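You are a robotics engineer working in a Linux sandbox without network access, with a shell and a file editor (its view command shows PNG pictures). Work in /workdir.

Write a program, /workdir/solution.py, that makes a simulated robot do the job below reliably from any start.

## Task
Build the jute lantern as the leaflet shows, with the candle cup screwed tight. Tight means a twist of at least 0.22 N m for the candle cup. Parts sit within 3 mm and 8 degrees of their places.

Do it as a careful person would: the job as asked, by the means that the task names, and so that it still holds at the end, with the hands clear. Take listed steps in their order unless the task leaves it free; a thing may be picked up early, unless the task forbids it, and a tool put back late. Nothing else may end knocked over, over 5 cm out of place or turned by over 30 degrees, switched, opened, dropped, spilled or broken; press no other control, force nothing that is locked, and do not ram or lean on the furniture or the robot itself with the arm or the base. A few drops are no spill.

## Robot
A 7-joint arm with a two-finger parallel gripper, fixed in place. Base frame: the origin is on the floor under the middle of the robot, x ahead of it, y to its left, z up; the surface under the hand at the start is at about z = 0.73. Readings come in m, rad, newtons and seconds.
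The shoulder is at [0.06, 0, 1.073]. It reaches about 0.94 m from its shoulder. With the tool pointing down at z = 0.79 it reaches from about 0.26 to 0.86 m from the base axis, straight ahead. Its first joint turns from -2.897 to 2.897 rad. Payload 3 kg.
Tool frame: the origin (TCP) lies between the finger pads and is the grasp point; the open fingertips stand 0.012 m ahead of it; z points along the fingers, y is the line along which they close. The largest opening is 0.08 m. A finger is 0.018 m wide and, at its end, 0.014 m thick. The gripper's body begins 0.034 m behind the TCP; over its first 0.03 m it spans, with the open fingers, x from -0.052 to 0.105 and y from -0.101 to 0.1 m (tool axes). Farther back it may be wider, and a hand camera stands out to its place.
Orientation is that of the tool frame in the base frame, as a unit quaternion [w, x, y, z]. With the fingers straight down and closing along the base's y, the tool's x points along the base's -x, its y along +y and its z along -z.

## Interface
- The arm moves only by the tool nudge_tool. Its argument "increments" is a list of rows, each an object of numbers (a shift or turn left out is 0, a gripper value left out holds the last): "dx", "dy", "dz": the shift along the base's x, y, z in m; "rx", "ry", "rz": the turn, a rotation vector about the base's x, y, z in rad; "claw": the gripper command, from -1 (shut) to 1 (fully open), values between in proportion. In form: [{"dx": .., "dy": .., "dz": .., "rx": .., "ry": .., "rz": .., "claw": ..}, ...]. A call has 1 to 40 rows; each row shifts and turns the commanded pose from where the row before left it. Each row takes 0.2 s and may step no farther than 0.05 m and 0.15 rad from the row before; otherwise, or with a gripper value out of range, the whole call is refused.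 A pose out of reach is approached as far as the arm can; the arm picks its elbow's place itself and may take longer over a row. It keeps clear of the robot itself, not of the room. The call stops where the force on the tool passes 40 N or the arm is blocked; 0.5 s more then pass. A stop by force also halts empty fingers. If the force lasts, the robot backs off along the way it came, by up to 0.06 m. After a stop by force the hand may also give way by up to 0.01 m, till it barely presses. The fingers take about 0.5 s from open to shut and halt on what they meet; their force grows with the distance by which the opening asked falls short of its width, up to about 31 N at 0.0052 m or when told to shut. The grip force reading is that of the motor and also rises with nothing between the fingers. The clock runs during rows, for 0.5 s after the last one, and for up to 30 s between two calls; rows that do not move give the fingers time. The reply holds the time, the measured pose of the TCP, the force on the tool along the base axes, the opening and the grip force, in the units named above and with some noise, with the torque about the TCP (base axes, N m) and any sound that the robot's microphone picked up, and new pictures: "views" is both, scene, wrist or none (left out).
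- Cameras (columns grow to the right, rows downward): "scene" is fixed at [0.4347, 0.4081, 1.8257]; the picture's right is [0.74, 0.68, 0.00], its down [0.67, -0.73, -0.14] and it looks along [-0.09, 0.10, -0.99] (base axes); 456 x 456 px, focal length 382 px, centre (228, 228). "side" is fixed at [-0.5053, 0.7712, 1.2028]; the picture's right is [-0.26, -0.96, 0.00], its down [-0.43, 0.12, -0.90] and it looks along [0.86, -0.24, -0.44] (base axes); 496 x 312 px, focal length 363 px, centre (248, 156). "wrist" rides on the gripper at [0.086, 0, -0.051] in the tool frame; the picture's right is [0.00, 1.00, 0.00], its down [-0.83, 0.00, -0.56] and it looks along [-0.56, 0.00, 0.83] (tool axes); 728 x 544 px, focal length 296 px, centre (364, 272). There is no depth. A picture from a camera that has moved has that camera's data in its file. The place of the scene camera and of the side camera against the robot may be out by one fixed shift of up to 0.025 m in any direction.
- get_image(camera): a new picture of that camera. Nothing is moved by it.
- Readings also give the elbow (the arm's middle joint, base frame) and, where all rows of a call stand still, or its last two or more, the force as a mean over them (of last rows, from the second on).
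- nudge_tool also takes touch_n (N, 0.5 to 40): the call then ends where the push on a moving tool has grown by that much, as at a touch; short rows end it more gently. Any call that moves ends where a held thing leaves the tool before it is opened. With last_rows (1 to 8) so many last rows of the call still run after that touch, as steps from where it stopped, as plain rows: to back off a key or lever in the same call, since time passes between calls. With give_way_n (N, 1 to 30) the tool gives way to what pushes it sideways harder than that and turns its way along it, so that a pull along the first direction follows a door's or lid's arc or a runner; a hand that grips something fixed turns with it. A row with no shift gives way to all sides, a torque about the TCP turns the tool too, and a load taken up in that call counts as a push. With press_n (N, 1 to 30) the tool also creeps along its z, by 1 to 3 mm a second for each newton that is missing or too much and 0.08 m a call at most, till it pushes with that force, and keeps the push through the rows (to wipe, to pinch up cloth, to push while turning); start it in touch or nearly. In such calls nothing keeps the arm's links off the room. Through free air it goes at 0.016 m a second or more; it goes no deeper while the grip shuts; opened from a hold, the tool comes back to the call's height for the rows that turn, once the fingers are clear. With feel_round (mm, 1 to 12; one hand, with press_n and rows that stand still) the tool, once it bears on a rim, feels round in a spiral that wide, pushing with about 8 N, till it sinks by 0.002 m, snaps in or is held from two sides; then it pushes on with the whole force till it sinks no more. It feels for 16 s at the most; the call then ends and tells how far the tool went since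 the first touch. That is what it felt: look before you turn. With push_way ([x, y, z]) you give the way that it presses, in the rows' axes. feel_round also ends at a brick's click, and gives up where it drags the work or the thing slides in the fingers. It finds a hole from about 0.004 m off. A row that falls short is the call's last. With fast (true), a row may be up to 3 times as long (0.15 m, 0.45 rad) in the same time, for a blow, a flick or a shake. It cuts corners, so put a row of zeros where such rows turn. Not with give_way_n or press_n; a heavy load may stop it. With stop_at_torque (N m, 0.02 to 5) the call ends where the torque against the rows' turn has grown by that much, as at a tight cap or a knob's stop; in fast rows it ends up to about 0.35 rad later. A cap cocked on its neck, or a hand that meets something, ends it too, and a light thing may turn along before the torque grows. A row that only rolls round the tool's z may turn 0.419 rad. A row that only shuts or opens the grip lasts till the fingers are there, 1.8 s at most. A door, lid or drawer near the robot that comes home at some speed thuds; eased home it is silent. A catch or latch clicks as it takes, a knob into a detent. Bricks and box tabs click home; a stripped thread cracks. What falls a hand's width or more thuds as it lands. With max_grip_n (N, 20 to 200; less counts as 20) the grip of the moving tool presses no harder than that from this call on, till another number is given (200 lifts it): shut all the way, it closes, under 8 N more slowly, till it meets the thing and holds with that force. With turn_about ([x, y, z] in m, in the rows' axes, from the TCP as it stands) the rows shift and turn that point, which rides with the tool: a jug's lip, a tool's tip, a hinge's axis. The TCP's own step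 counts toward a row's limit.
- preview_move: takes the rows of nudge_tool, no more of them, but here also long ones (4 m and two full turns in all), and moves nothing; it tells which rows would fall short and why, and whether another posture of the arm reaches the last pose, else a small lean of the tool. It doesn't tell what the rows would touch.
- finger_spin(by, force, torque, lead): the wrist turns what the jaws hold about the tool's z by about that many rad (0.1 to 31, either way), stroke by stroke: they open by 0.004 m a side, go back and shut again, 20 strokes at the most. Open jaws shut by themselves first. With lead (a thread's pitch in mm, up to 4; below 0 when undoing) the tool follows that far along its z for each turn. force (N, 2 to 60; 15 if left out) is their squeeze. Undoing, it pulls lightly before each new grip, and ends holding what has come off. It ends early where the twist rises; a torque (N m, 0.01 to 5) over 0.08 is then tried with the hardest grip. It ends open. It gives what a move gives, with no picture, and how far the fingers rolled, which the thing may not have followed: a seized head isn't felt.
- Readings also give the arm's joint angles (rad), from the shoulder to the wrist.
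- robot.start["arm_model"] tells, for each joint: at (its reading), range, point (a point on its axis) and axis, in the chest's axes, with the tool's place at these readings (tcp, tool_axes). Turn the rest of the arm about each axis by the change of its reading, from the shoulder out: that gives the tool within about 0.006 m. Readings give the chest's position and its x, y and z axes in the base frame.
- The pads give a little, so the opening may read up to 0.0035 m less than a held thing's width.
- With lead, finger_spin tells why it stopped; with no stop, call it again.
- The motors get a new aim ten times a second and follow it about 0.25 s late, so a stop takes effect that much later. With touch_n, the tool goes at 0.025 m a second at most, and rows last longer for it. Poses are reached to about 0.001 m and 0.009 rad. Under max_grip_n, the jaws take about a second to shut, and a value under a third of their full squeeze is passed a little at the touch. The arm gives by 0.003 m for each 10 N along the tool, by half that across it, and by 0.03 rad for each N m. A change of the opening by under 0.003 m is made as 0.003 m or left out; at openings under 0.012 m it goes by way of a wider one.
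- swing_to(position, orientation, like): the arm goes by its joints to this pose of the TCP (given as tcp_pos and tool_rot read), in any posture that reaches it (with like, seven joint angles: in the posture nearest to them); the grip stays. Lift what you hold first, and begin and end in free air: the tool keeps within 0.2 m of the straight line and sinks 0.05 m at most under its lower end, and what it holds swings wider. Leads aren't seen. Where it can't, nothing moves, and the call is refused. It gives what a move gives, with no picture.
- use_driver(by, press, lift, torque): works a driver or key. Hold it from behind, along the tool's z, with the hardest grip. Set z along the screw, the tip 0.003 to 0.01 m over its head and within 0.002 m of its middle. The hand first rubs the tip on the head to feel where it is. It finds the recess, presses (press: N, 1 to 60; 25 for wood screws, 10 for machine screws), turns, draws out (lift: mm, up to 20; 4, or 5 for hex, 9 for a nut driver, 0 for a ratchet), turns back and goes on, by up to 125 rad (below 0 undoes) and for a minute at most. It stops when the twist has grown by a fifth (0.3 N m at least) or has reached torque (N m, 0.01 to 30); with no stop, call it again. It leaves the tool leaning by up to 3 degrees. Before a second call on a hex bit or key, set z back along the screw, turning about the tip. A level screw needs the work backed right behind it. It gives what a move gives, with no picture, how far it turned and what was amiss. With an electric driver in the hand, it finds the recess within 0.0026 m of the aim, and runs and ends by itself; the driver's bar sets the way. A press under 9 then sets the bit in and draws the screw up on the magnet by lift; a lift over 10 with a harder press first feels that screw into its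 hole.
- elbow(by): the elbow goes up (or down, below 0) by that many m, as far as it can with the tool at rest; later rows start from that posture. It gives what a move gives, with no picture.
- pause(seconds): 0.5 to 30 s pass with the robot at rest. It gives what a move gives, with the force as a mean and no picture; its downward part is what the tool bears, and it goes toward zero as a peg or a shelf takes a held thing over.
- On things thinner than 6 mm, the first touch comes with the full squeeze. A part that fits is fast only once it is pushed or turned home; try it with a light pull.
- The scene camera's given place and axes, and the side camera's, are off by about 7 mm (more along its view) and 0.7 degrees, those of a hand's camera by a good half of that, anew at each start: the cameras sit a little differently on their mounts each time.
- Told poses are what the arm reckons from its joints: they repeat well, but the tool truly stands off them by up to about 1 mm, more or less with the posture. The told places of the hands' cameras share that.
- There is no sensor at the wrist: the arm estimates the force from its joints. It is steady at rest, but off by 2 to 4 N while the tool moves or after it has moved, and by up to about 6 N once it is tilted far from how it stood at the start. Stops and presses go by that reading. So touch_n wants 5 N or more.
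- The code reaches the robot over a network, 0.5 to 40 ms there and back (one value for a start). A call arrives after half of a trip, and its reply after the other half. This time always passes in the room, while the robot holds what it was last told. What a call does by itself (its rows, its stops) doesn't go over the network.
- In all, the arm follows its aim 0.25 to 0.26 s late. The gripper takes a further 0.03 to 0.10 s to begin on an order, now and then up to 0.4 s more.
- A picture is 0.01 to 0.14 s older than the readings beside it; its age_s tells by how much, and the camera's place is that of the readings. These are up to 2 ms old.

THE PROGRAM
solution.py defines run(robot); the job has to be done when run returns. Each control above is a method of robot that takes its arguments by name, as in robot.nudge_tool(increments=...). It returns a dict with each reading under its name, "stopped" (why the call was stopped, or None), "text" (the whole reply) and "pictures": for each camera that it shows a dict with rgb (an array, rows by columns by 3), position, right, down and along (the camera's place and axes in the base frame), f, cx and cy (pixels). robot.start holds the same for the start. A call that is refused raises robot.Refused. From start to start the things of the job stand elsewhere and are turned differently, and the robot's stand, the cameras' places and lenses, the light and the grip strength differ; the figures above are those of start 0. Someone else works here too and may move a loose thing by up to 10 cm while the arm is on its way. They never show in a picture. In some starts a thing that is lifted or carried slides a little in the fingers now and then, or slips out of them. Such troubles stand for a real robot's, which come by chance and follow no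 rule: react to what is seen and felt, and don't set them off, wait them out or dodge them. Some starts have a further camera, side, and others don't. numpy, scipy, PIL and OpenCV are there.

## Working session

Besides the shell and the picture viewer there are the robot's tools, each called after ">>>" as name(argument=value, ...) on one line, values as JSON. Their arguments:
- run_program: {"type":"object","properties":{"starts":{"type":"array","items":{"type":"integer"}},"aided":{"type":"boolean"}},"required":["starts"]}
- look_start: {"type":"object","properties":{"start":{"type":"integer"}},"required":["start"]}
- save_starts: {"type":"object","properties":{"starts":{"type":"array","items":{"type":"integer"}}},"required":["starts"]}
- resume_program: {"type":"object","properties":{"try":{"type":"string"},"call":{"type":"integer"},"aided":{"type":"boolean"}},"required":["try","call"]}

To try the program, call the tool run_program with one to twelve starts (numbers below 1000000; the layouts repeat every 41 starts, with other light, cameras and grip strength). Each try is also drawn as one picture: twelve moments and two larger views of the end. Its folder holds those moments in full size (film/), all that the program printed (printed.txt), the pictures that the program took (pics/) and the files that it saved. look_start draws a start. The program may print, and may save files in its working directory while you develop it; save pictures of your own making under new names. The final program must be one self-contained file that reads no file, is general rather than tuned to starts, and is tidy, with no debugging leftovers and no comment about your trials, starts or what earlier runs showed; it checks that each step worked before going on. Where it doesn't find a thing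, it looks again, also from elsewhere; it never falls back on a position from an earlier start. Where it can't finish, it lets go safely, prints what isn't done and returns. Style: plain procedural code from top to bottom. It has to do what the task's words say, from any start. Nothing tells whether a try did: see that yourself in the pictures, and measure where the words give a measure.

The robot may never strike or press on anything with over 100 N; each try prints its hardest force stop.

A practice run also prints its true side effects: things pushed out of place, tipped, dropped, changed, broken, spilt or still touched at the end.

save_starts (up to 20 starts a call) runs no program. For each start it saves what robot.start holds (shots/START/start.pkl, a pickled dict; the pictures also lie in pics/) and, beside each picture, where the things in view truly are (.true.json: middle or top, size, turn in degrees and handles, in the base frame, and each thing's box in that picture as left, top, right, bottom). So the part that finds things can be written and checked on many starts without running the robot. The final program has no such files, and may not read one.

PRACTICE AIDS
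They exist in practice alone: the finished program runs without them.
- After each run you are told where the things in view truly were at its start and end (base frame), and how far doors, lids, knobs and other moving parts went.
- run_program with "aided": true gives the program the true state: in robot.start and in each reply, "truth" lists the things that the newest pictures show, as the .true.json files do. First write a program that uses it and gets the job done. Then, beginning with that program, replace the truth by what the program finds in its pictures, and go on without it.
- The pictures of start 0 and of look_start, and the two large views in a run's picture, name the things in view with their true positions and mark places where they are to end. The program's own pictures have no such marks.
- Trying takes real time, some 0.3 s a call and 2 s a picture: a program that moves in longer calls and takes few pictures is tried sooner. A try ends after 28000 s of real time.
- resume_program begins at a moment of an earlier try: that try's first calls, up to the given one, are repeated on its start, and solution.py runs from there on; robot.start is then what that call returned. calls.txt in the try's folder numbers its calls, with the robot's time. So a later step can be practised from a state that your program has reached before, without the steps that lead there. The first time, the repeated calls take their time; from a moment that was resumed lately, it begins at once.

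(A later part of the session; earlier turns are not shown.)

```bash
cd /workdir && cat build.sh && wc -l src/*.py && cat src/70_place.py
```

```text
#!/bin/bash
# build.sh            dev build
# build.sh final      clean build
# build.sh RUN CALL [experiment.py]   dev build that resumes
cd /workdir
if [ "$1" = final ]; then cat src/*.py > solution.py; exit; fi
cat src/*.py dev/debug.py > solution.py
if [ -n "$2" ]; then python - "$1" "$2" >> solution.py <<'P'
import pickle,sys,base64,zlib
d=pickle.load(open(sys.argv[1]+'/dev.pkl','rb')); c=int(sys.argv[2])
s=d['states'].get(c) or [v for v in d['views'] if v['call']==c][0]['state']
print('RESUME=(%d,%r)'%(c,base64.b64encode(zlib.compress(s)).decode()))
P
fi
if [ -n "$3" ]; then cat $3 >> solution.py; fi
  198 src/10_base.py
  133 src/20_shapes.py
  100 src/25_clear.py
  147 src/30_vision.py
   57 src/35_calib.py
   64 src/40_find.py
  202 src/50_survey.py
  249 src/60_pick.py
  329 src/70_place.py
   65 src/90_run.py
 1544 total


# ---------------------------------------------------------------- putting a part on the lantern

def locate(w, views):
    """Measures where the lantern stands: by its floor once that is on, before by its foot and rod.

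    The roof in the hand leaves little of the floor in sight, so then only a clear shift is believed.
    """
    parts = built(w)
    views = [without(view, parts[len(RINGS) + 1:] + ([thing(w.held.kind, view.tool @ w.held.pose)] if w.held else []))
             for view in views]
    if len(parts) > len(RINGS):
        seat = w.built[len(RINGS)].pose
        pose, edges = max((fit(views, FLOOR.form, w.foot @ upright([0, 0, 0], yaw) @ seat,
                               [0.002, 0.002, 0.001, 0.003, 0.003, 0.02], (5, 3, 2, 1.5, 1, 1))
                           for yaw in (0, 0.08, -0.08, -0.16, -0.24)), key=lambda entry: entry[1])
        pose = pose @ np.linalg.inv(seat)
    else:
        stack = BASE + sum(item.kind.height for item in parts)
        rod = [(0.0069, stack + 0.002, SHOULDER - 0.001)] * 2 * (stack < SHOULDER - 0.01)
        form = shape(ring(0.0647, 0.022)[::4], ring(0.0021, STUD), ring(0.0061, SHOULDER), light=0.4,
                     barrels=rod + [(0.0029, TENON + 0.001, STUD - 0.002)] * 4)
        pose, edges = fit(views, form, w.foot, [0.002, 0.002, 0.001, 0.002, 0.002, 0], (5, 3, 2, 1.5, 1, 1))
    if edges < 0.2:
        raise Trouble("the lantern is not where it was")
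    if not (w.held and w.held.kind is ROOF and np.linalg.norm(apply(pose - w.foot, UP * TENON)) < 0.004):
        w.foot = pose


def measure_tenon(w):
    """Turns the foot's frame so that it is square with the tenon."""
    top, side, views = apply(w.foot, UP * TENON), side_of(w.foot[:3, 3]), []
    for yaw in side + np.arange(8) * np.pi / 16 - 0.2:
        travel(w, frame(top + 0.04 * heading(yaw) + UP * 0.002, hand(yaw)), 0.08)
        views.append(snap(w))
    locate(w, views)
    w.foot = max((fit(views, SQUARE, w.foot @ upright([0, 0, 0], yaw), [0.0002] * 3 + [0, 0, 0.1], (2, 1.5, 1, 1))
                  for yaw in np.arange(0, np.pi / 2, 0.13)), key=lambda entry: entry[1])[0]


def line_up(w, seats, gap, near):
    """Brings the held part over the handiest of its seats (poses in the foot's frame) and measures both.

    They are measured gap apart and end near apart. Gives the seat and the tool's pose for it. The floor hides the
    rod from the camera, so with it in the hand it is only checked that the lantern stands where it was measured.
    """
    def tool_for(seat):
        return w.foot @ seat @ np.linalg.inv(w.held.pose)

    seat = w.aim = min(seats, key=lambda seat: strain(tool_for(seat)))
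    over = shifted(tool_for(seat), UP * gap)
    aside = 0.1 if w.held.kind is FLOOR else 0.06
    travel(w, within_reach(shifted(over, -aside * unit(over[:3, 0] * [1, 1, 0]))))
    first = snap(w)
    go(w, over, step=0.015)
    second = snap(w)
    check_grip(w, second)
    if w.held.kind is not FLOOR:
        locate(w, [first, second])
    elif not shows(w, first, WHITE, built(w)[-1].pose):
        raise Trouble("the lantern is not where it was")
    for height in gap, near:
        go(w, shifted(tool_for(seat), UP * height), step=0.005)
    return seat, tool_for(seat)


def shows(w, view, kind, pose):
    """Whether the picture shows the part within 3 mm of this pose."""
    play = 0.0002 if any(kind is other for other in RINGS + [CUP]) else 0.001
    slack = [play, play, 0.002, 0.01, 0.01, 0.03 * bool(kind.period)]
    found, edges = fit([view], kind.form, pose, slack, (4, 3, 2, 1.5, 1))
    return (edges > 0.28 and likeness(w, view, kind, found) > (0.07 if kind is DISC or kind is CUP else 0.5)
            and np.linalg.norm(apply(found, UP * kind.face) - apply(pose, UP * kind.face)) < 0.003)


def shows_seated(w, view, kind, pose):
    """Whether the picture shows the part on its seat. A panel may lean in its slot, but not stand inside of it."""
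    def edges_at(place):
        return max(fit([view], kind.form, place @ frame([0, 0, 0], turn([lean, 0, 0])),
                       [0.0005, 0.0005, 0.002, 0.01, 0.005, 0.01], (3, 2, 1.5, 1))[1] for lean in (0, 0.055, -0.055))

    if kind is not PANEL:
        return shows(w, view, kind, pose)
    inwards = unit((w.foot - pose)[:3, 3] * [1, 1, 0])
    return edges_at(pose) > max(0.38, edges_at(shifted(pose, 0.011 * inwards + UP * 0.0025)) - 0.06)


def look_at(w, kind, pose, yaw, distance):
    """A picture of a part's place on the lantern, with the camera looking towards yaw."""
    top = apply(pose, UP * kind.face)
    travel(w, lifted_clear(w, facing(w, hand(yaw), top, distance, 0.6), 0.08, [thing(kind, pose)]), 0.08)
    return snap(w)


def is_seated(w, kind, seat):
    """Looks, from up to three sides, whether the part is on its seat."""
    pose, side = w.foot @ seat, side_of(w.foot[:3, 3])
    return any(shows_seated(w, look_at(w, kind, pose, yaw, 0.17), kind, pose)
               for yaw in (yaw_of(w.tool[:3, :3] @ FLIP), side, side + 1.6))


def stuck_on_lantern(w, kind, seat):
    """A list with the part in it, if it has stayed on the lantern beside or above its seat."""
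    pose, side = w.foot @ seat, side_of(w.foot[:3, 3])
    views = [look_at(w, kind, pose, side + turn_by, 0.22) for turn_by in (2.0, 1.0, 0.0, -1.0)]
    places = [apply(pose, UP * rise) for rise in np.arange(0, max(0.02, TENON - seat[2, 3]), 0.016)]
    return [item for item in rummage(w, views, kind, 0.42, places)
            if all(shows(w, view, kind, item.pose) for view in views)]


def confirm(w, kind, seat):
    if not is_seated(w, kind, seat):
        raise Trouble(f"the {kind.name} is not on its seat")
    w.built.append(thing(kind, seat))
    w.aim = None


def thread_ring(w, kind):
    """Takes a drum or disc as far down the rod as the hand can follow, and lets it slide home."""
    pick(w, kind)
    height = BASE + sum(item.kind.height for item in w.built)
    seat, goal = line_up(w, turns(UP * height, 16), STUD - height + 0.03, STUD - height + 0.004)
    lowest = max(goal[2, 3], apply(w.foot, UP * STUD)[2] - 0.03)
    mouth = goal[2, 3] + SHOULDER - height - lowest
    tries = [frame(shift) for shift in spiral(12, 0.0012)]
    insert(w, at_height(goal, lowest), mouth, mouth - 0.005, tries, at_least=mouth + 0.005)
    let_go(w)
    confirm(w, kind, seat)


def fit_floor(w, kind):
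    measure_tenon(w)
    pick(w, kind)
    seat, goal = line_up(w, turns(UP * SHOULDER, 4), 0.06, STUD - SHOULDER + 0.004)
    tries = [upright(shift, yaw) for yaw in (0, 0.06, -0.06) for shift in spiral(12, 0.0006)]
    insert(w, shifted(goal, -UP * 0.002), TENON - SHOULDER + 0.002, 0.005, tries)
    let_go(w)
    confirm(w, kind, seat)


def set_cup(w, kind):
    """Stands the cup on the start of the stud's thread."""
    pick(w, kind)
    seat, goal = line_up(w, turns(UP * (TENON + 0.0045), 16), 0.045, 0.013)
    insert(w, shifted(goal, -UP * 0.004), 0.011, 0.007, [frame(shift) for shift in spiral(12, 0.0012)])
    let_go(w)
    confirm(w, kind, seat)


def straddle_cup(w, turn_by):
    """Brings the open fingers round the cup, upright and centred on the stud."""
    centre = apply(w.foot, UP * (TENON + CUP.grip + 0.002))
    pose = frame(centre, hand(side_of(centre) + turn_by))
    if np.linalg.norm(w.tool[:3, 3] - centre) > 0.01:
        travel(w, shifted(pose, UP * 0.04), 0.06)
        locate(w, [snap(w)])
        pose[:2, 3] = apply(w.foot, UP * TENON)[:2]
    go(w, pose, step=0.012, opening=0.06)


def spin_cup(w):
    """Spins the cup down its thread until it meets the floor."""
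    for _ in range(9):
        if w.spun < THREAD:
            straddle_cup(w, 0.8)
            angle = min(6.3, THREAD + 0.1 - w.spun)
            reply = take_reply(w, w.robot.finger_spin(by=angle, force=20, torque=0.2, lead=1.0))
            w.spun = THREAD if "twist" in (reply["stopped"] or "") else w.spun + abs(reply.get("fingers rolled", 0))


def wring_cup(w, start):
    """Turns the cup on by one stroke, pressing lightly; tells whether the whole lantern has turned along with it.

    Pressed onto the table like this, the lantern only turns under about twice the twist that is asked for.
    """
    straddle_cup(w, 2.6)
    grip(w, 0.0)
    stopped = move(w, shifted(w.tool, -UP * 0.002), 0.001)
    for count in range(17):
        locate(w, [snap(w)])
        tight = wrap(start - yaw_of(w.foot[:3, :3])) > 0.24
        if tight or stopped or count == 16:
            break
        stopped = follow(w, [frame(w.tool[:3, 3], turn(-UP * angle) @ w.tool[:3, :3]) for angle in (0.05, 0.1, 0.15)])
    grip(w, 0.06)
    return tight


def tighten_cup(w, kind):
    spin_cup(w)
    locate(w, [snap(w)])
    start, seat = yaw_of(w.foot[:3, :3]), upright(UP * TENON)
    tight = any(wring_cup(w, start) for _ in range(5))
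    go(w, shifted(w.tool, UP * 0.035), step=0.01)
    if not (tight and is_seated(w, kind, seat)):
        raise Trouble("the candle cup does not come tight")
    w.built[-1].pose, w.tight = seat, True


def set_candle(w, kind):
    pick(w, kind)
    seat, goal = line_up(w, turns(UP * (TENON + 0.0115), 16), 0.04, 0.019)
    insert(w, shifted(goal, -UP * 0.003), 0.016, 0.007, [frame(shift) for shift in spiral(15, 0.001)])
    let_go(w)
    confirm(w, kind, seat)


ON_END = frame([0, 0.0035, 0.045], turn([0, 0, np.pi / 2]) @ turn([0, -np.pi / 2, 0]))


def free_slots(w):
    """The seats of the empty slots, the handiest for a hand that holds its panel at a slant first."""
    def cost(seat):
        tool = w.foot @ seat @ ON_END @ grasp(LAID, *ASLANT)
        return strain(shifted(tool, UP * 0.06)) + strain(tool) + 0.2 * abs(wrist_bend(tool) - 0.8)

    seats = [pose @ upright([SLOT, 0, 0], np.pi / 2) for pose in turns(UP * (SHOULDER + 0.0055), 4)]
    return sorted((seat for seat in seats if not is_built(w, PANEL, w.foot @ seat)), key=cost)


def slot_in_aslant(w, seat):
    """Stands a panel that is held by its edges in its slot, with the hand outside the lantern."""
    def tool_for(out, up):
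        return w.foot @ seat @ frame([0, -out, up]) @ ON_END @ np.linalg.inv(w.held.pose)

    w.aim = seat
    travel(w, tool_for(0.025, 0.04))
    first = snap(w)
    go(w, tool_for(0.01, 0.022), step=0.005)
    second = snap(w)
    check_grip(w, second)
    locate(w, [first, second])
    go(w, tool_for(0.006, 0.019), step=0.005)
    tries = [frame((w.foot @ seat)[:3, 1] * 0.0005 * k) for k in sorted(range(-9, 10), key=abs)]
    insert(w, tool_for(0, -0.001), 0.016, 0.008, tries)
    w.held = None
    grip(w, 0.08)
    go(w, w.tool @ frame([0, 0, -0.04]), step=0.008)


def steady_panel(w):
    """Lets a panel come to rest upright between the nearly closed fingers."""
    grip(w, 0.0085)
    take_reply(w, w.robot.pause(seconds=1.5))


def set_panel(w, kind):
    """Slots in a panel. The slots that suit a fallen one are kept till last."""
    pick(w, kind)
    slots = free_slots(w)
    if w.held.kind is LAID:
        seat = slots[0]
        slot_in_aslant(w, seat)
    else:
        seat, goal = line_up(w, [slots[-1] @ way for way in turns([0, 0, 0], 2)], 0.1, 0.019)
        insert(w, shifted(goal, -UP * 0.001), 0.014, 0.008, [frame(shift) for shift in spiral(25, 0.0007)])
        steady_panel(w)
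        let_go(w)
    confirm(w, kind, seat)


def leans(w, view, pose):
    """Whether a panel leans in its slot. Seen from above, an upright one has its light top beside its dark inside."""
    top, inwards = apply(pose, PANEL.paint), unit((w.foot - pose)[:3, 3] * [1, 1, 0])
    return np.mean(colour_of(view, top) - colour_of(view, top + 0.005 * inwards)) < 0.27


def leaning_panels(w):
    """The places of the panels that lean. One that has left its slot counts as unbuilt again."""
    view = look_down(w, w.foot[:3, 3], 0.8, 0.45)
    for index, item in enumerate(w.built):
        doubtful = item.kind is PANEL and not shows_seated(w, view, PANEL, w.foot @ item.pose)
        if doubtful and not is_seated(w, PANEL, item.pose):
            w.aim = w.built.pop(index).pose
            raise Trouble("a panel has left its slot")
    return [item.pose for item in built(w) if item.kind is PANEL and leans(w, view, item.pose)]


def right_panels(w):
    """Brings each panel that leans upright, and looks again."""
    for _ in range(3):
        places = leaning_panels(w)
        if not places:
            return
        for place in places:
            goal = shifted(min((place @ grasp(PANEL, yaw, 0, 0) for yaw in (0, np.pi)), key=strain), UP * 0.012)
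            travel(w, shifted(goal, UP * 0.025), 0.026)
            if feel(w, goal):
                steady_panel(w)
                grip(w, 0.016)
            go(w, shifted(goal, UP * 0.03), step=0.005)


def leave_at(w, goal):
    """Eases the tool onto the goal, correcting what the arm misses it by, and lets go there."""
    for _ in range(3):
        if np.hypot(*(w.tool - goal)[:2, 3]) > 0.0004:
            feel(w, goal, 0.0005)
    let_go(w)


def roof_offset(w, place):
    """How far the roof lies beside its place, measured from two sides."""
    views = [look_at(w, ROOF, place, side_of(place[:3, 3]) + turn_by, 0.17) for turn_by in (0, 1.6)]
    pose, edges = fit(views, ROOF.form, place, [0.002] * 3 + [0.01, 0.01, 0.03], (8, 6, 4, 3, 2, 1.5, 1))
    if edges < 0.28:
        raise Trouble("the roof is not on its seat")
    return apply(pose - place, UP * ROOF.face) * [1, 1, 0]


def set_roof(w, kind):
    """Lowers the roof over the panels. It has play there, so it is shifted by its knob until it lies in the middle."""
    right_panels(w)
    pick(w, kind)
    seat, goal = line_up(w, turns(UP * (SHOULDER + 0.0875), 4), 0.04, 0.015)
    insert(w, shifted(goal, -UP * 0.003), 0.012, 0.007, [frame(shift) for shift in spiral(12, 0.002)])
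    held, opening = w.held, kind.width + 0.016
    leave_at(w, goal)
    for _ in range(3):
        offset = roof_offset(w, w.foot @ seat)
        if np.linalg.norm(offset) < 0.0013:
            break
        travel(w, shifted(goal, UP * 0.03), opening)
        feel(w, goal)
        close_on(w, kind, opening)
        w.held, goal = held, shifted(goal, -offset)
        leave_at(w, goal)
    confirm(w, kind, seat)
```

```bash
cd /workdir && cat src/90_run.py src/20_shapes.py
```

```text
# ---------------------------------------------------------------- the job

STEPS = ([("find", FOOT, get_bearings)] + [("thread", kind, thread_ring) for kind in RINGS]
         + [("fit", FLOOR, fit_floor), ("put on", CUP, set_cup), ("tighten", CUP, tighten_cup)]
         + [("put in", CANDLE, set_candle)] + [("slot in", PANEL, set_panel)] * 4 + [("put on", ROOF, set_roof)])


def free_hand(w):
    """Sets down what the hand holds, opens it and takes it up out of the way."""
    if w.held:
        feel(w, shifted(w.tool, UP * 0.04))
        set_down(w, [w.held.home])
    grip(w, min(0.08, w.width + 0.01))
    feel(w, within_reach(at_height(w.tool, max(w.tool[2, 3] + 0.01, 1.03))), 0.005)
    mend_posture(w)


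def recover(w, kind):
    """Gets ready for another attempt: looks whether the part has come to rest on the lantern, and forgets the rest."""
    if w.held:
        w.aim = None
    free_hand(w)
    w.loose = []
    if w.found:
        find_lantern_again(w)
    if w.aim is not None:
        if is_seated(w, kind, w.aim):
            w.built.append(thing(kind, w.aim))
        else:
            w.loose = stuck_on_lantern(w, kind, w.aim)
        w.aim = w.aim if w.loose else None


def steps_left(w):
    return STEPS[w.found + len(w.built) + w.tight:]


def build(w):
    """Does the steps in their order. After a setback it goes on from how things stand, up to eight times a step."""
    setbacks, troubled = [], False
    while steps_left(w) and setbacks.count(len(steps_left(w))) < 8:
        _, kind, step = steps_left(w)[0]
        try:
            (recover if troubled else step)(w, kind)
            troubled = False
        except (Trouble, w.robot.Refused) as trouble:
            print(f"Setback: {trouble}.")
            setbacks.append(len(steps_left(w)))
            troubled = True


def run(robot):
    w = SimpleNamespace(robot=robot, found=False, spun=0.0, tight=False, held=None, aim=None, foot=frame([0, 0, 0]),
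                        built=[], loose=[], fixed=[], taken=[], mistaken=[], leaflet=np.zeros((0, 3)))
    picture = take_reply(w, robot.start)["pictures"]["wrist"]
    w.mount = w.told_mount = np.linalg.inv(w.tool) @ frame(picture["position"], camera_axes(picture))
    build(w)
    try:
        free_hand(w)
    except (Trouble, robot.Refused) as trouble:
        print(f"The hand is not clear, because {trouble}.")
    undone = [f"{verb} the {kind.name}" for verb, kind, _ in steps_left(w)]
    print(f"Not done: {', '.join(undone)}." if undone else "The lantern is built.")


# ---------------------------------------------------------------- shapes
# An edge sample is a row of five vectors: its point, the edge's direction, the normals of the two faces that
# meet there, and the side on which it is darker (zero if that depends on the background).

def ring(radius, z, face=1, wall=1, dark=0):
    """The rim of a round face that looks up (face 1) or down; wall -1 is a hole's; dark -1 is darker inside."""
    angles = np.linspace(0, 2 * np.pi, int(np.clip(radius * 3000, 20, 80)), endpoint=False)
    out = np.c_[np.cos(angles), np.sin(angles), 0 * angles]
    return np.stack([out * radius + UP * z, np.cross(UP, out), out * 0 + UP * face, out * wall, out * dark], 1)


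def line(start, end, first, second, dark=(0, 0, 0)):
    start, end = np.array(start, float), np.array(end, float)
    count = int(np.clip(np.linalg.norm(end - start) / 0.003, 4, 24))
    shares = (np.arange(count) + 0.75) / (count + 0.5)
    return np.array([[start + (end - start) * share, unit(end - start), first, second, dark] for share in shares])


def around(edges, count=4):
    """The edges, repeated evenly round the vertical."""
    return np.concatenate([edges @ turn(UP * 2 * np.pi * k / count).T for k in range(count)])


def square(half, z, face=1, wall=1, dark=0, length=None):
    length = length or half
    return around(line([half, -length, z], [half, length, z], UP * face, [wall, 0, 0], [dark, 0, 0]))


def shape(*edges, barrels=(), core=0.0, light=1.0):
    """Barrels are round walls (radius, from, to) seen by their outline; with a core they are a square's corners.

    light weighs brightness against hue.
    """
    return SimpleNamespace(edges=np.concatenate([np.zeros((0, 5, 3)), *edges]), barrels=barrels, core=core, light=light)


def patch(inner, outer, z):
    """Points spread over a level ring."""
    angles, radii = np.arange(90) * 2.4, np.linspace(inner, outer, 90)
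    return np.c_[radii * np.cos(angles), radii * np.sin(angles), 0 * radii + z]


def part(name, form, face, height, radius, paint, hue, grip=0.0, width=0.0, period=0.0, squeezes=(), give=0.0075,
         in_hand=None):
    """A part has its origin under its middle. face is the height of the edges that show best from above.

    paint are points that show its hue, which is counted from the foot's. It is held at the height grip, where it
    is width wide; the opening may then read less by give. squeezes are how far under its width the fingers are
    told to close, if not all the way. period is its symmetry (0: round). in_hand is its shape between the
    fingers, if it looks different there.
    """
    return SimpleNamespace(name=name, form=form, face=face, height=height, radius=radius, paint=paint,
                           hue=np.array(hue), grip=grip, width=width, period=period, squeezes=squeezes or (width,),
                           give=give, in_hand=in_hand or form)


def drum(colour, radius, height, hue):
    """A drum is squeezed only a little, so that its hole stays round."""
    form = shape(ring(HOLE, height, wall=-1, dark=-1), ring(radius - 0.002, height), ring(radius - 0.0002, 0.0024, -1),
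                 barrels=[(radius - 0.0002, 0.0024, height - 0.0024)])
    return part(colour + " drum", form, height, height, radius, patch(0.01, radius - 0.0025, height), hue,
                height - 0.001, 2 * radius, squeezes=(0.006, 0.007, 0.005, 0.008))


def panel_form(thick, end_weight):
    half, top, edges = 0.0378, 0.09, []
    for side in (-1, 1):
        edges.append(line([-half, side * thick, top], [half, side * thick, top], UP, [0, side, 0]))
        edges += [line([side * half, -thick, z], [side * half, thick, z], face, [side, 0, 0])
                  for z, face in ((top, UP), (0, -UP))] * end_weight
        for face in (-1, 1):
            for low, high in ((0, 0.012), (0.081, top)):
                corner = np.array([side * half, face * thick, 0])
                edges.append(line(corner + UP * low, corner + UP * high, [side, 0, 0], [0, face, 0]))
    return shape(*edges)


def lying_panel(name, grip):
    """A panel on its face, with its rails across x. Held by its edges, it gives and is narrower."""
    z = 0.006
    edges = [line([0.045, -0.038, z], [0.045, 0.038, z], UP, [1, 0, 0]),
             line([0.031, -0.028, z], [0.031, 0.028, z], UP, [-1, 0, 0], [-1, 0, 0]),
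             line([-0.031, 0.028, z], [0.031, 0.028, z], UP, [0, -1, 0], [0, -1, 0])[::2]]
    edges += [line([0.031, side * 0.038, z], [0.045, side * 0.038, z], UP, [0, side, 0]) for side in (-1, 1)] * 2
    held = [line([x, -0.027, z], [x, 0.027, z], UP, [1, 0, 0]) for x in (0.031, 0.045)]
    held += [line([0.032, side * 0.0312, z], [0.045, side * 0.0312, z], UP, [0, side, 0]) for side in (-1, 1)] * 6
    return part(name, shape(around(np.concatenate(edges), 2)), z, 0.007, 0.045, patch(0, 0.03, z), (0, -0.03),
                grip, 0.076, np.pi, squeezes=(0.018,), give=0.017, in_hand=shape(around(np.concatenate(held), 2)))


def floor_form():
    ends = [line([0.0405, side * 0.0386, RIM], [0.0455, side * 0.0386, RIM], UP, [0, -side, 0], [0, -side, 0])
            for side in (-1, 1)]
    return shape(square(0.052, RIM), square(0.04585, RIM, wall=-1, dark=-1, length=0.037),
                 square(0.0402, RIM, dark=1, length=0.034), square(0.035, RIM, wall=-1, dark=-1),
                 around(np.concatenate(ends)), ring(0.0139, 0.02),
                 square(0.0044, 0.02, wall=-1, dark=-1, length=0.0035))


HOLE, RIM, SLOT = 0.0075, 0.018, 0.043
BASE, SHOULDER, TENON, STUD = 0.024, 0.136, 0.156, 0.166
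THREAD = 4 * 2 * np.pi

FOOT = part("foot", shape(ring(0.0647, 0.022), ring(0.0069, 0.022, -1), ring(0.0061, SHOULDER), ring(0.0021, STUD),
                          barrels=[(0.0069, BASE, SHOULDER - 0.001), (0.0029, TENON + 0.001, STUD - 0.002)], light=0.4),
            0.022, STUD, 0.065, patch(0.035, 0.06, 0.022), (0, 0))
SQUARE = shape(barrels=[(0.0003, SHOULDER + 0.002, TENON - 0.001)], core=0.0037)
BROWN = drum("brown", 0.029, 0.022, (0.05, 0.02))
RED = drum("red", 0.026, 0.022, (0.21, -0.04))
YELLOW = drum("yellow", 0.023, 0.020, (0.02, 0.17))
WHITE = drum("white", 0.020, 0.018, (-0.05, -0.09))
DISC = part("walnut disc", shape(ring(HOLE, 0.01, wall=-1, dark=-1), ring(0.014, 0.01), ring(0.016, 0.008),
                                 ring(0.016, 0.002, -1), barrels=[(0.016, 0.002, 0.008)]),
            0.01, 0.01, 0.016, patch(0.009, 0.013, 0.01), (0.07, -0.11), 0.0135, 0.032)
FLOOR = part("floor", floor_form(), RIM, 0.02, 0.052, patch(0.017, 0.033, 0.008), (0.01, 0.03),
             0.0215, 0.028, np.pi / 2)
CUP = part("candle cup", shape(ring(0.0187, 0.024, wall=-1), ring(0.0218, 0.024), ring(0.0216, 0.008, -1),
                               barrels=[(0.0217, 0.008, 0.023)]),
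           0.024, 0.024, 0.022, patch(0.004, 0.021, 0.024), (0.16, 0.88), 0.02, 0.044)
CANDLE = part("candle", shape(ring(0.0174, 0.04), ring(0.0179, 0.003, -1), barrels=[(0.0179, 0.004, 0.039)]),
              0.04, 0.053, 0.018, patch(0.007, 0.016, 0.04), (-0.1, -0.12), 0.034, 0.036)
PANEL = part("panel", panel_form(0.0025, 1), 0.09, 0.09, 0.038, np.linspace([-0.035, 0, 0.09], [0.035, 0, 0.09], 30),
             (0.01, -0.01), 0.075, 0.007, np.pi, give=0.0035, in_hand=panel_form(0.002, 3))
FALLEN, LAID = lying_panel("fallen panel", 0.0135), lying_panel("laid panel", 0.0123)
ROOF = part("roof", shape(square(0.054, 0.013), square(0.054, 0, -1), ring(0.0455, 0.016, dark=1), ring(0.006, 0.036),
                          barrels=[(0.01, 0.023, 0.033)]),
            0.015, 0.036, 0.054, patch(0.02, 0.042, 0.016), (0.01, 0.01), 0.032, 0.02, np.pi / 2)
PEG = part("peg", shape(ring(0.0055, 0.011, dark=1), barrels=[(0.006, 0, 0.01)]), 0.011, 0.011, 0.006,
           patch(0, 0.004, 0.011), (0.1, 0.08))
RINGS = [BROWN, DISC, RED, DISC, YELLOW, DISC, WHITE]
PARTS = RINGS + [FLOOR, CUP, CANDLE] + [PANEL] * 4 + [ROOF]
```

```bash
cd /workdir && cat src/50_survey.py src/30_vision.py
```

```text
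def look_down(w, point, turn_by, height=0.37):
    """A picture from high over the point, with the hand turned by about this much against the arm."""
    poses = []
    for yaw in side_of(point) + turn_by + np.array([0.0, 0.5, -0.5, 1.0]):
        axes = hand(yaw, -0.35)
        eye = point * [1, 1, 0] + UP * (TABLE + height) - 0.03 * heading(yaw)
        poses.append(frame(eye - axes @ w.mount[:3, 3], axes))
    pose = next((pose for pose in poses if strain(pose) < 1), poses[0])
    travel(w, lifted_clear(w, pose, 0.08), 0.08)
    return snap(w)


def below(view):
    return view.camera[:3, 3] * [1, 1, 0] + UP * BOARD


def rate_foot(views, pose):
    """Scores a find of the foot by the edges and hue that most pictures show; one should show its orange rod."""
    scores, rods = [], []
    for view in views:
        seen, edges = fit([view], FOOT.form, pose, [0.004, 0.004, 0.005, 0, 0, 0], (6, 4, 3, 2, 2))
        hue = hue_of(view, apply(seen, FOOT.paint))
        rod = hue_of(view, apply(seen, np.linspace(UP * 0.04, UP * 0.13, 20))) - hue
        scores.append(edges * (np.linalg.norm(hue - [0.17, 0.25]) < 0.25))
        rods.append(np.linalg.norm(rod - [0.14, 0.18]) < 0.13)
    return thing(FOOT, pose, np.median(scores) * (1.0 if any(rods) else 0.5))


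def find_foot(w):
    """Looks for the round foot, first about the middle of the scene camera's view; gives the pictures that show it."""
    scene = w.robot.start["pictures"]["scene"]
    eye, along = np.array(scene["position"]), np.array(scene["along"])
    middle = eye + along * (TABLE - eye[2]) / along[2]
    for shift, turned in ((0, 0.0), (0, 1.6), (0.25, 0.8), (-0.25, 0.8)):
        views = [look_down(w, middle + (shift + aside) * heading(side_of(middle) + np.pi / 2), turned + turn_by, 0.4)
                 for aside, turn_by in ((0.18, 0.0), (0, 0.0), (-0.18, 0.6))]
        poses = [pose for view in views for pose in scan(view, FOOT, below(view) + UP * (TABLE - BOARD), 0.3, 8)]
        item = max((rate_foot(views, pose) for pose in poses), key=lambda item: trust(w, item))
        if trust(w, item) > 0.2:
            w.foot, w.hue = item.pose, np.median([hue_of(view, apply(item.pose, FOOT.paint)) for view in views], 0)
            return views
    raise Trouble("the lantern's foot is nowhere to be seen")


def find_lantern_again(w):
    """Finds the half-built lantern from above, in case it has been moved."""
    kind, seat = (FLOOR, w.built[len(RINGS)].pose) if len(w.built) > len(RINGS) else (FOOT, np.eye(4))
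    known = w.foot @ seat
    for turn_by in (0.8, 2.4):
        view = without(look_down(w, w.foot[:3, 3], turn_by), built(w)[len(RINGS) + 1:])
        pose, edges = max((fit([view], kind.form, guess, [0.003, 0.003, 0.001, 0, 0, 0.05], (2, 1.5, 1))
                           for guess in [known] + scan(view, kind, known[:3, 3], 0.12, 10)), key=lambda entry: entry[1])
        if edges > 0.28:
            twist = wrap(yaw_of(pose[:3, :3]) - yaw_of(known[:3, :3]), kind.period) if kind.period else 0.0
            w.foot = upright(pose[:3, 3] * [1, 1, 0] + UP * TABLE, yaw_of(w.foot[:3, :3]) + twist)
            return


def get_bearings(w, kind):
    """Finds the foot, the camera's exact seat and the leaflet."""
    views = find_foot(w)
    centre, side = w.foot[:3, 3], side_of(w.foot[:3, 3])
    for turn_by, back, rise in ((-1, 0.05, 0.06), (0, 0, 0.04), (1, 0.05, 0.06), (1.9, 0, 0.04), (2.8, 0.05, 0.06)):
        pose = frame(centre + UP * (STUD + rise) + back * heading(side + turn_by), hand(side + turn_by))
        travel(w, lifted_clear(w, pose, 0.08), 0.08)
        views.append(snap(w))
    points = calibrate(w, views, centre + UP * 0.02)
    w.foot, edges = fit(views[3:], kind.form, w.foot, [0.01, 0.01, 0.0005, 0, 0, 0], (12, 8, 5, 3, 2, 1.5, 1))
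    if edges < 0.18:
        w.mistaken.append(thing(kind, w.foot))
        raise Trouble("the foot is not where it seemed to be")
    w.foot, _ = fit(views[3:], kind.form, w.foot, [0.003, 0.003, 0.0005, 0, 0, 0], (5, 3, 2, 1.5, 1, 1),
                    mount_slack=[0.002] * 3 + [0.004] * 3)
    w.mount = np.linalg.inv(views[3].tool) @ views[3].camera
    find_leaflet(w, points)
    w.found = True


def find_leaflet(w, points):
    """Fits the leaflet's slope to the points that stand high behind the foot; it also tells how the table runs."""
    w.depth = heading(side_of(w.foot[:3, 3]))
    behind = (points - w.foot[:3, 3]) @ w.depth > 0.1
    points = points[behind & (points[:, 2] > TABLE + 0.04) & (points[:, 2] < TABLE + 0.3)]
    best, dice = points[:0], np.random.default_rng(0)
    for _ in range(400 * (len(points) > 30)):
        a, b, c = dice.choice(points, 3)
        normal = unit(np.cross(b - a, c - a))
        flat = points[np.abs((points - a) @ normal) < 0.004]
        if 0.25 < abs(normal[2]) < 0.8 and len(flat) > len(best):
            best = flat
    if len(best) > 25:
        normal = np.linalg.svd(best - best.mean(0), full_matrices=False)[2][2]
        w.depth = unit(-normal * [1, 1, 0] * np.sign(normal[2]))
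        along = np.cross(UP, w.depth)
        rise = np.cross(along, normal) / np.cross(along, normal)[2]
        low, high = np.percentile((best - best.mean(0)) @ along, [1, 99])
        w.leaflet = np.array([best.mean(0) + along * u + rise * (z - best[:, 2].mean())
                              for u in np.arange(low - 0.07, high + 0.07, 0.012) for z in np.arange(TABLE, 1.0, 0.01)])


SURE = 0.33


def judge(w, views, kind, pose):
    """Fits a part to all the pictures that show it, and scores the find."""
    rim = apply(pose, kind.form.edges[::4, 0])
    views = [view for view in views if np.hypot(*(below(view) - pose[:3, 3])[:2]) < 0.3
             and in_sight(view, project(view, rim)).mean() > 0.8]
    if not views:
        return thing(kind, pose, 0.0)
    score, pose = rate(w, views, kind, pose)
    return thing(kind, pose, score * 0.7 ** (len(views) < 2) * (pose[2, 3] > TABLE - 0.004))


def trust(w, item):
    """A find's score, lowered for each time that a closer look has not borne it out."""
    return item.score * 0.4 ** sum(other.kind is item.kind and overlap(item, other) for other in w.mistaken)


def overlap(first, second):
    """Whether two things would have to stand in each other's place."""
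    spots = [apply(item.pose, item.kind.paint[::3] if item.kind is PANEL else [[0, 0, 0]]) for item in (first, second)]
    room = sum(0.008 if item.kind is PANEL else item.kind.radius for item in (first, second))
    return np.linalg.norm(spots[0][:, None, :2] - spots[1][:, :2], axis=2).min() < room - 0.004


def askew(view, kind, pose, rises, lean=0.2):
    """Poses that look much like this one in the picture: leaning to all sides, and higher or lower."""
    top = apply(pose, UP * kind.face)
    sight = view.camera[:3, 3] - top
    ways = [np.zeros(3)] + [heading(k * np.pi / 3) for k in range(6)]
    return [frame(top + sight * rise / sight[2], pose[:3, :3] @ turn(lean * way)) @ frame(-UP * kind.face)
            for rise in rises for way in ways]


def is_built(w, kind, pose):
    """Whether a find is only a part that is on the lantern already."""
    top = apply(pose, UP * kind.face)
    return any(item.kind is kind and np.linalg.norm(apply(item.pose, UP * kind.face) - top) < 0.025
               for item in built(w))


def rummage(w, views, kind, least, places=None):
    """A slow search for a part that may lean or rest on something, on the boards or near the given places.

    Gives a list that holds the likeliest find, if that has the least score.
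    """
    leads = [(score, view, pose) for view in views for place in places or [below(view)]
             for score, pose in spot(w, view, kind, place, 0.05 if places else 0.25, 20) if not is_built(w, kind, pose)]
    found = [judge(w, views, kind, guess) for _, view, pose in sorted(leads, key=lambda lead: -lead[0])[:8]
             for guess in askew(view, kind, pose, (-0.008, 0, 0.008, 0.016))]
    found = [item for item in found if item.score > least and not is_built(w, kind, item.pose)]
    return sorted(found, key=lambda item: -trust(w, item))[:1]


def but_for(views, items):
    """The views with those of the finds masked out that are sure."""
    return [without(view, [item for item in items if item.score > SURE]) for view in views]


def sort_out(w, views):
    """The loose parts that these pictures show. The plainest kinds come first and are masked for the others."""
    items = []
    for kind in (FLOOR, ROOF, CUP, RED, YELLOW, CANDLE, WHITE, BROWN, PANEL, DISC):
        if kind is PANEL and PARTS[len(w.built)] is PANEL:
            fallen = rummage(w, but_for(views, items), FALLEN, 0.45)
            items += [thing(FALLEN, item.pose, trust(w, item)) for item in fallen]
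        count = sum(other is kind for other in PARTS[len(w.built):])
        bare = [without(view, items) for view in views if count]
        poses = [pose for view in bare for score, pose in spot(w, view, kind, below(view), 0.25, 7 + 3 * count)
                 if score > 0.15]
        for item in sorted((judge(w, bare, kind, pose) for pose in poses), key=lambda item: -trust(w, item)):
            free = not any(overlap(item, other) for other in [thing(FOOT, w.foot)] + items)
            if count and free and item.score > 0.15 and item.pose[2, 3] < BOARD + 0.012:
                items.append(thing(kind, item.pose, trust(w, item)))
                count -= 1
    return items


def survey(w, wanted):
    """Gives a loose part of this kind. Until it is sure of one, it looks over both boards, then farther round."""
    def sure():
        return [item for kind in kinds for item in w.loose if item.kind is kind and item.score > SURE]

    kinds, along, views = [wanted] + [FALLEN] * (wanted is PANEL), np.cross(UP, w.depth), []
    for stops in (((-0.38, 0, 0.8), (-0.25, 0, 2.4), (0.25, 0, 0.8), (0.38, 0, 2.4)),
                  ((0.3, 0.08, 2.9), (0.3, -0.1, 0), (0, -0.1, 1.6), (-0.3, -0.1, 0), (-0.3, 0.08, 2.9)),
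                  ((-0.55, 0, 1.6), (0, 0.08, 2.9), (0.55, 0, 1.6))):
        if not sure():
            for aside, back, turn_by in stops:
                view = look_down(w, w.foot[:3, 3] + aside * along + back * w.depth, turn_by)
                views.append(without(view, built(w)))
            w.loose = sort_out(w, views)
    if sure():
        return sure()[0]
    w.loose = [item for item in w.loose if all(item.kind is not kind for kind in kinds)]
    found = [item for kind in kinds for item in rummage(w, but_for(views, w.loose), kind, 0.15)]
    if not found:
        raise Trouble(f"no {wanted.name} is to be seen")
    return max(found, key=lambda item: trust(w, item))


# ---------------------------------------------------------------- pictures

def camera_axes(picture):
    left, _, right = np.linalg.svd(np.array([picture["right"], picture["down"], picture["along"]]).T)
    return left @ right


def snap(w):
    """A picture from the hand's camera, taken at rest."""
    picture = take_reply(w, w.robot.nudge_tool(increments=[{}], views="wrist"))["pictures"]["wrist"]
    return make_view(w, picture)


def make_view(w, picture):
    """The picture with the poses of tool and camera, and with a mask of what the hand leaves free."""
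    tool = frame(w.tool[:3, 3], camera_axes(picture) @ w.told_mount[:3, :3].T)
    rgb = picture["rgb"].astype(np.float32)
    view = SimpleNamespace(rgb=rgb, tool=tool, camera=tool @ w.mount, f=picture["f"],
                           centre=np.array([picture["cx"], picture["cy"]]) - 0.5)
    view.free = np.zeros(rgb.shape[:2], np.uint8)
    view.free[3:int(project(view, apply(tool, [0.022, 0, -0.033]))[1]), 3:-3] = 255
    for low, high in finger_boxes(w.width):
        cover(view, apply(tool, corners(low - 0.002, high + 0.001)))
    return view


def cover(view, points):
    """Takes the area that these points span out of the picture's mask."""
    if apply(np.linalg.inv(view.camera), points)[:, 2].min() > 0.005:
        hull = cv2.convexHull(project(view, points).round().astype(np.int32))
        cv2.fillConvexPoly(view.free, hull, 0)
        cv2.polylines(view.free, [hull], True, 0, 7)


def without(view, items):
    """A copy of the view in which these things are masked out."""
    view = SimpleNamespace(**{**vars(view), "free": view.free.copy()})
    for item in items:
        cover(view, apply(item.pose, np.r_[item.kind.form.edges[:, 0], [UP * item.kind.height]]))
    return view


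def project(view, points):
    local = (np.asarray(points) - view.camera[:3, 3]) @ view.camera[:3, :3]
    return local[..., :2] / np.maximum(local[..., 2:], 1e-3) * view.f + view.centre


def sample(image, pixels, how=cv2.INTER_LINEAR):
    grid = np.clip(pixels, -99, 9999).astype(np.float32).reshape(len(pixels), -1, 2)
    values = cv2.remap(image, grid[..., 0], grid[..., 1], how, borderMode=cv2.BORDER_REPLICATE)
    return values.reshape(pixels.shape[:-1] + image.shape[2:])


def in_sight(view, pixels):
    return sample(view.free, pixels, cv2.INTER_NEAREST) > 0


def outline(view, form, pose):
    """The shape's edge samples that face the camera: points, pixels, normals in the picture and darker sides."""
    eye = apply(np.linalg.inv(pose), view.camera[:3, 3])
    edges = [form.edges]
    for radius, low, high in form.barrels:
        if np.hypot(*eye[:2]) > 1.5 * radius:
            for side in (-1, 1):
                out = heading(bearing(eye) + side * np.arccos((radius + form.core) / np.hypot(*eye[:2])))
                rim = out * radius + np.sign(out) * form.core
                edges.append(line(rim + UP * low, rim + UP * high, unit(eye - rim), unit(eye - rim)))
    edges = np.concatenate(edges)
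    sight = unit(eye - edges[:, 0])
    edges = edges[((edges[:, 2:4] * sight[:, None]).sum(2).max(1) > 0.05)
                  & (np.abs((edges[:, 1] * sight).sum(1)) < 0.985)]
    points = apply(pose, edges[:, 0])
    pixels = project(view, points)
    along, dark = (project(view, apply(pose, edges[:, 0] + edges[:, k] * 1e-4)) - pixels for k in (1, 4))
    normals = unit(along)[:, ::-1] * [-1, 1]
    keep = in_sight(view, pixels) if len(pixels) else np.zeros(0, bool)
    return points[keep], pixels[keep], normals[keep], np.sign((dark * normals).sum(1).round(9))[keep]


def nearest_edges(view, form, pixels, normals, dark, spread):
    """How far along its normal each sample's edge lies in the picture, and how clear that edge is (0 to 1)."""
    blur = np.clip(0.5 * spread, 0.7, 2.5)
    reach = np.ceil(2.5 * spread + 3 * blur)
    steps = np.arange(-reach, reach + 0.1, 0.5)
    across = pixels[:, None] + steps[:, None] * normals[:, None]
    along = (normals[:, ::-1] * [-1, 1])[:, None]
    colours = sum(sample(view.rgb, across + along * k, cv2.INTER_CUBIC) for k in np.array([-1.5, 0, 1.5]) * blur) / 3
    mean = colours.mean(1, keepdims=True) + 12
    level = np.linalg.norm(mean, axis=2, keepdims=True)
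    slope = gaussian_filter1d(colours, 2 * blur, axis=1, order=1) * 3 * blur / level
    light = (slope * unit(mean)).sum(2)
    hue = np.linalg.norm(slope - light[..., None] * unit(mean), axis=2)
    strength = np.hypot(light * form.light, hue * 3)
    before, here, after = strength[:, 2:-4], strength[:, 3:-3], strength[:, 4:-2]
    peak = (here >= before) & (here > after) & (light[:, 3:-3] * dark[:, None] <= 0)
    offsets = steps[3:-3] + 0.25 * (after - before) / np.maximum(2 * here - before - after, 1e-9)
    clear = peak * here ** 2 / (here ** 2 + 0.06 ** 2)
    best = (peak * here / (here + 0.15) * np.exp(-0.5 * (offsets / spread) ** 2)).argmax(1)
    rows = np.arange(len(best))
    return np.where(peak[rows, best], offsets[rows, best], 0), clear[rows, best]


def fit(views, form, pose, slack, spreads=(3, 2, 1.5, 1, 1), mount_slack=None):
    """Moves the shape until its edges lie on those in the pictures.

    slack tells how far it may shift along and turn about its own axes. With mount_slack the camera's seat on
    the hand is fitted as well. Gives the pose and the share of the edges that were found.
    """
    slack = np.r_[slack, np.zeros(6) if mount_slack is None else mount_slack]
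    total, found = np.zeros(12), 0.0
    for spread in spreads:
        slopes, offsets, clears = [np.zeros((0, 12))], [[]], [[]]
        for view in views:
            points, pixels, normals, dark = outline(view, form, pose)
            if len(points):
                offset, clear = nearest_edges(view, form, pixels, normals, dark, spread)
                local = apply(np.linalg.inv(view.camera), points)
                pull = np.c_[normals * view.f, -((pixels - view.centre) * normals).sum(1)] / local[:, 2:]
                own = pull @ view.camera[:3, :3].T @ pose[:3, :3]
                arms = apply(np.linalg.inv(pose), points)
                slopes.append(np.c_[own, np.cross(arms, own), -pull, -np.cross(local, pull)] * slack)
                offsets.append(offset)
                clears.append(clear)
        slopes, offsets, clears = np.concatenate(slopes), np.concatenate(offsets), np.concatenate(clears)
        if len(offsets) < 12:
            return pose, 0.0
        step = np.zeros(12)
        for scale in (1.0, 0.7, 0.5, 0.4):
            weights = clears / (1 + ((offsets - slopes @ step) / (scale * spread)) ** 2) / spread ** 2
            step = np.linalg.solve((slopes.T * weights) @ slopes + np.eye(12), (slopes.T * weights) @ offsets - total)
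        total += step
        found = np.mean(clears * np.exp(-((offsets - slopes @ step) / 0.9) ** 2))
        step = step * slack
        pose = pose @ frame(step[:3], turn(step[3:6]))
        for view in views:
            view.camera = view.camera @ frame(step[6:9], turn(step[9:]))
    return pose, found


def from_above(view, centre, half, scale):
    """The picture as a map of the level plane through centre: colours, what is in sight, and the map's points."""
    steps = np.arange(-half, half, scale)
    points = np.dstack(np.meshgrid(steps, steps) + (np.zeros((len(steps), len(steps))),)) + centre
    pixels = project(view, points)
    return sample(view.rgb, pixels, cv2.INTER_CUBIC).clip(0), in_sight(view, pixels), points
```

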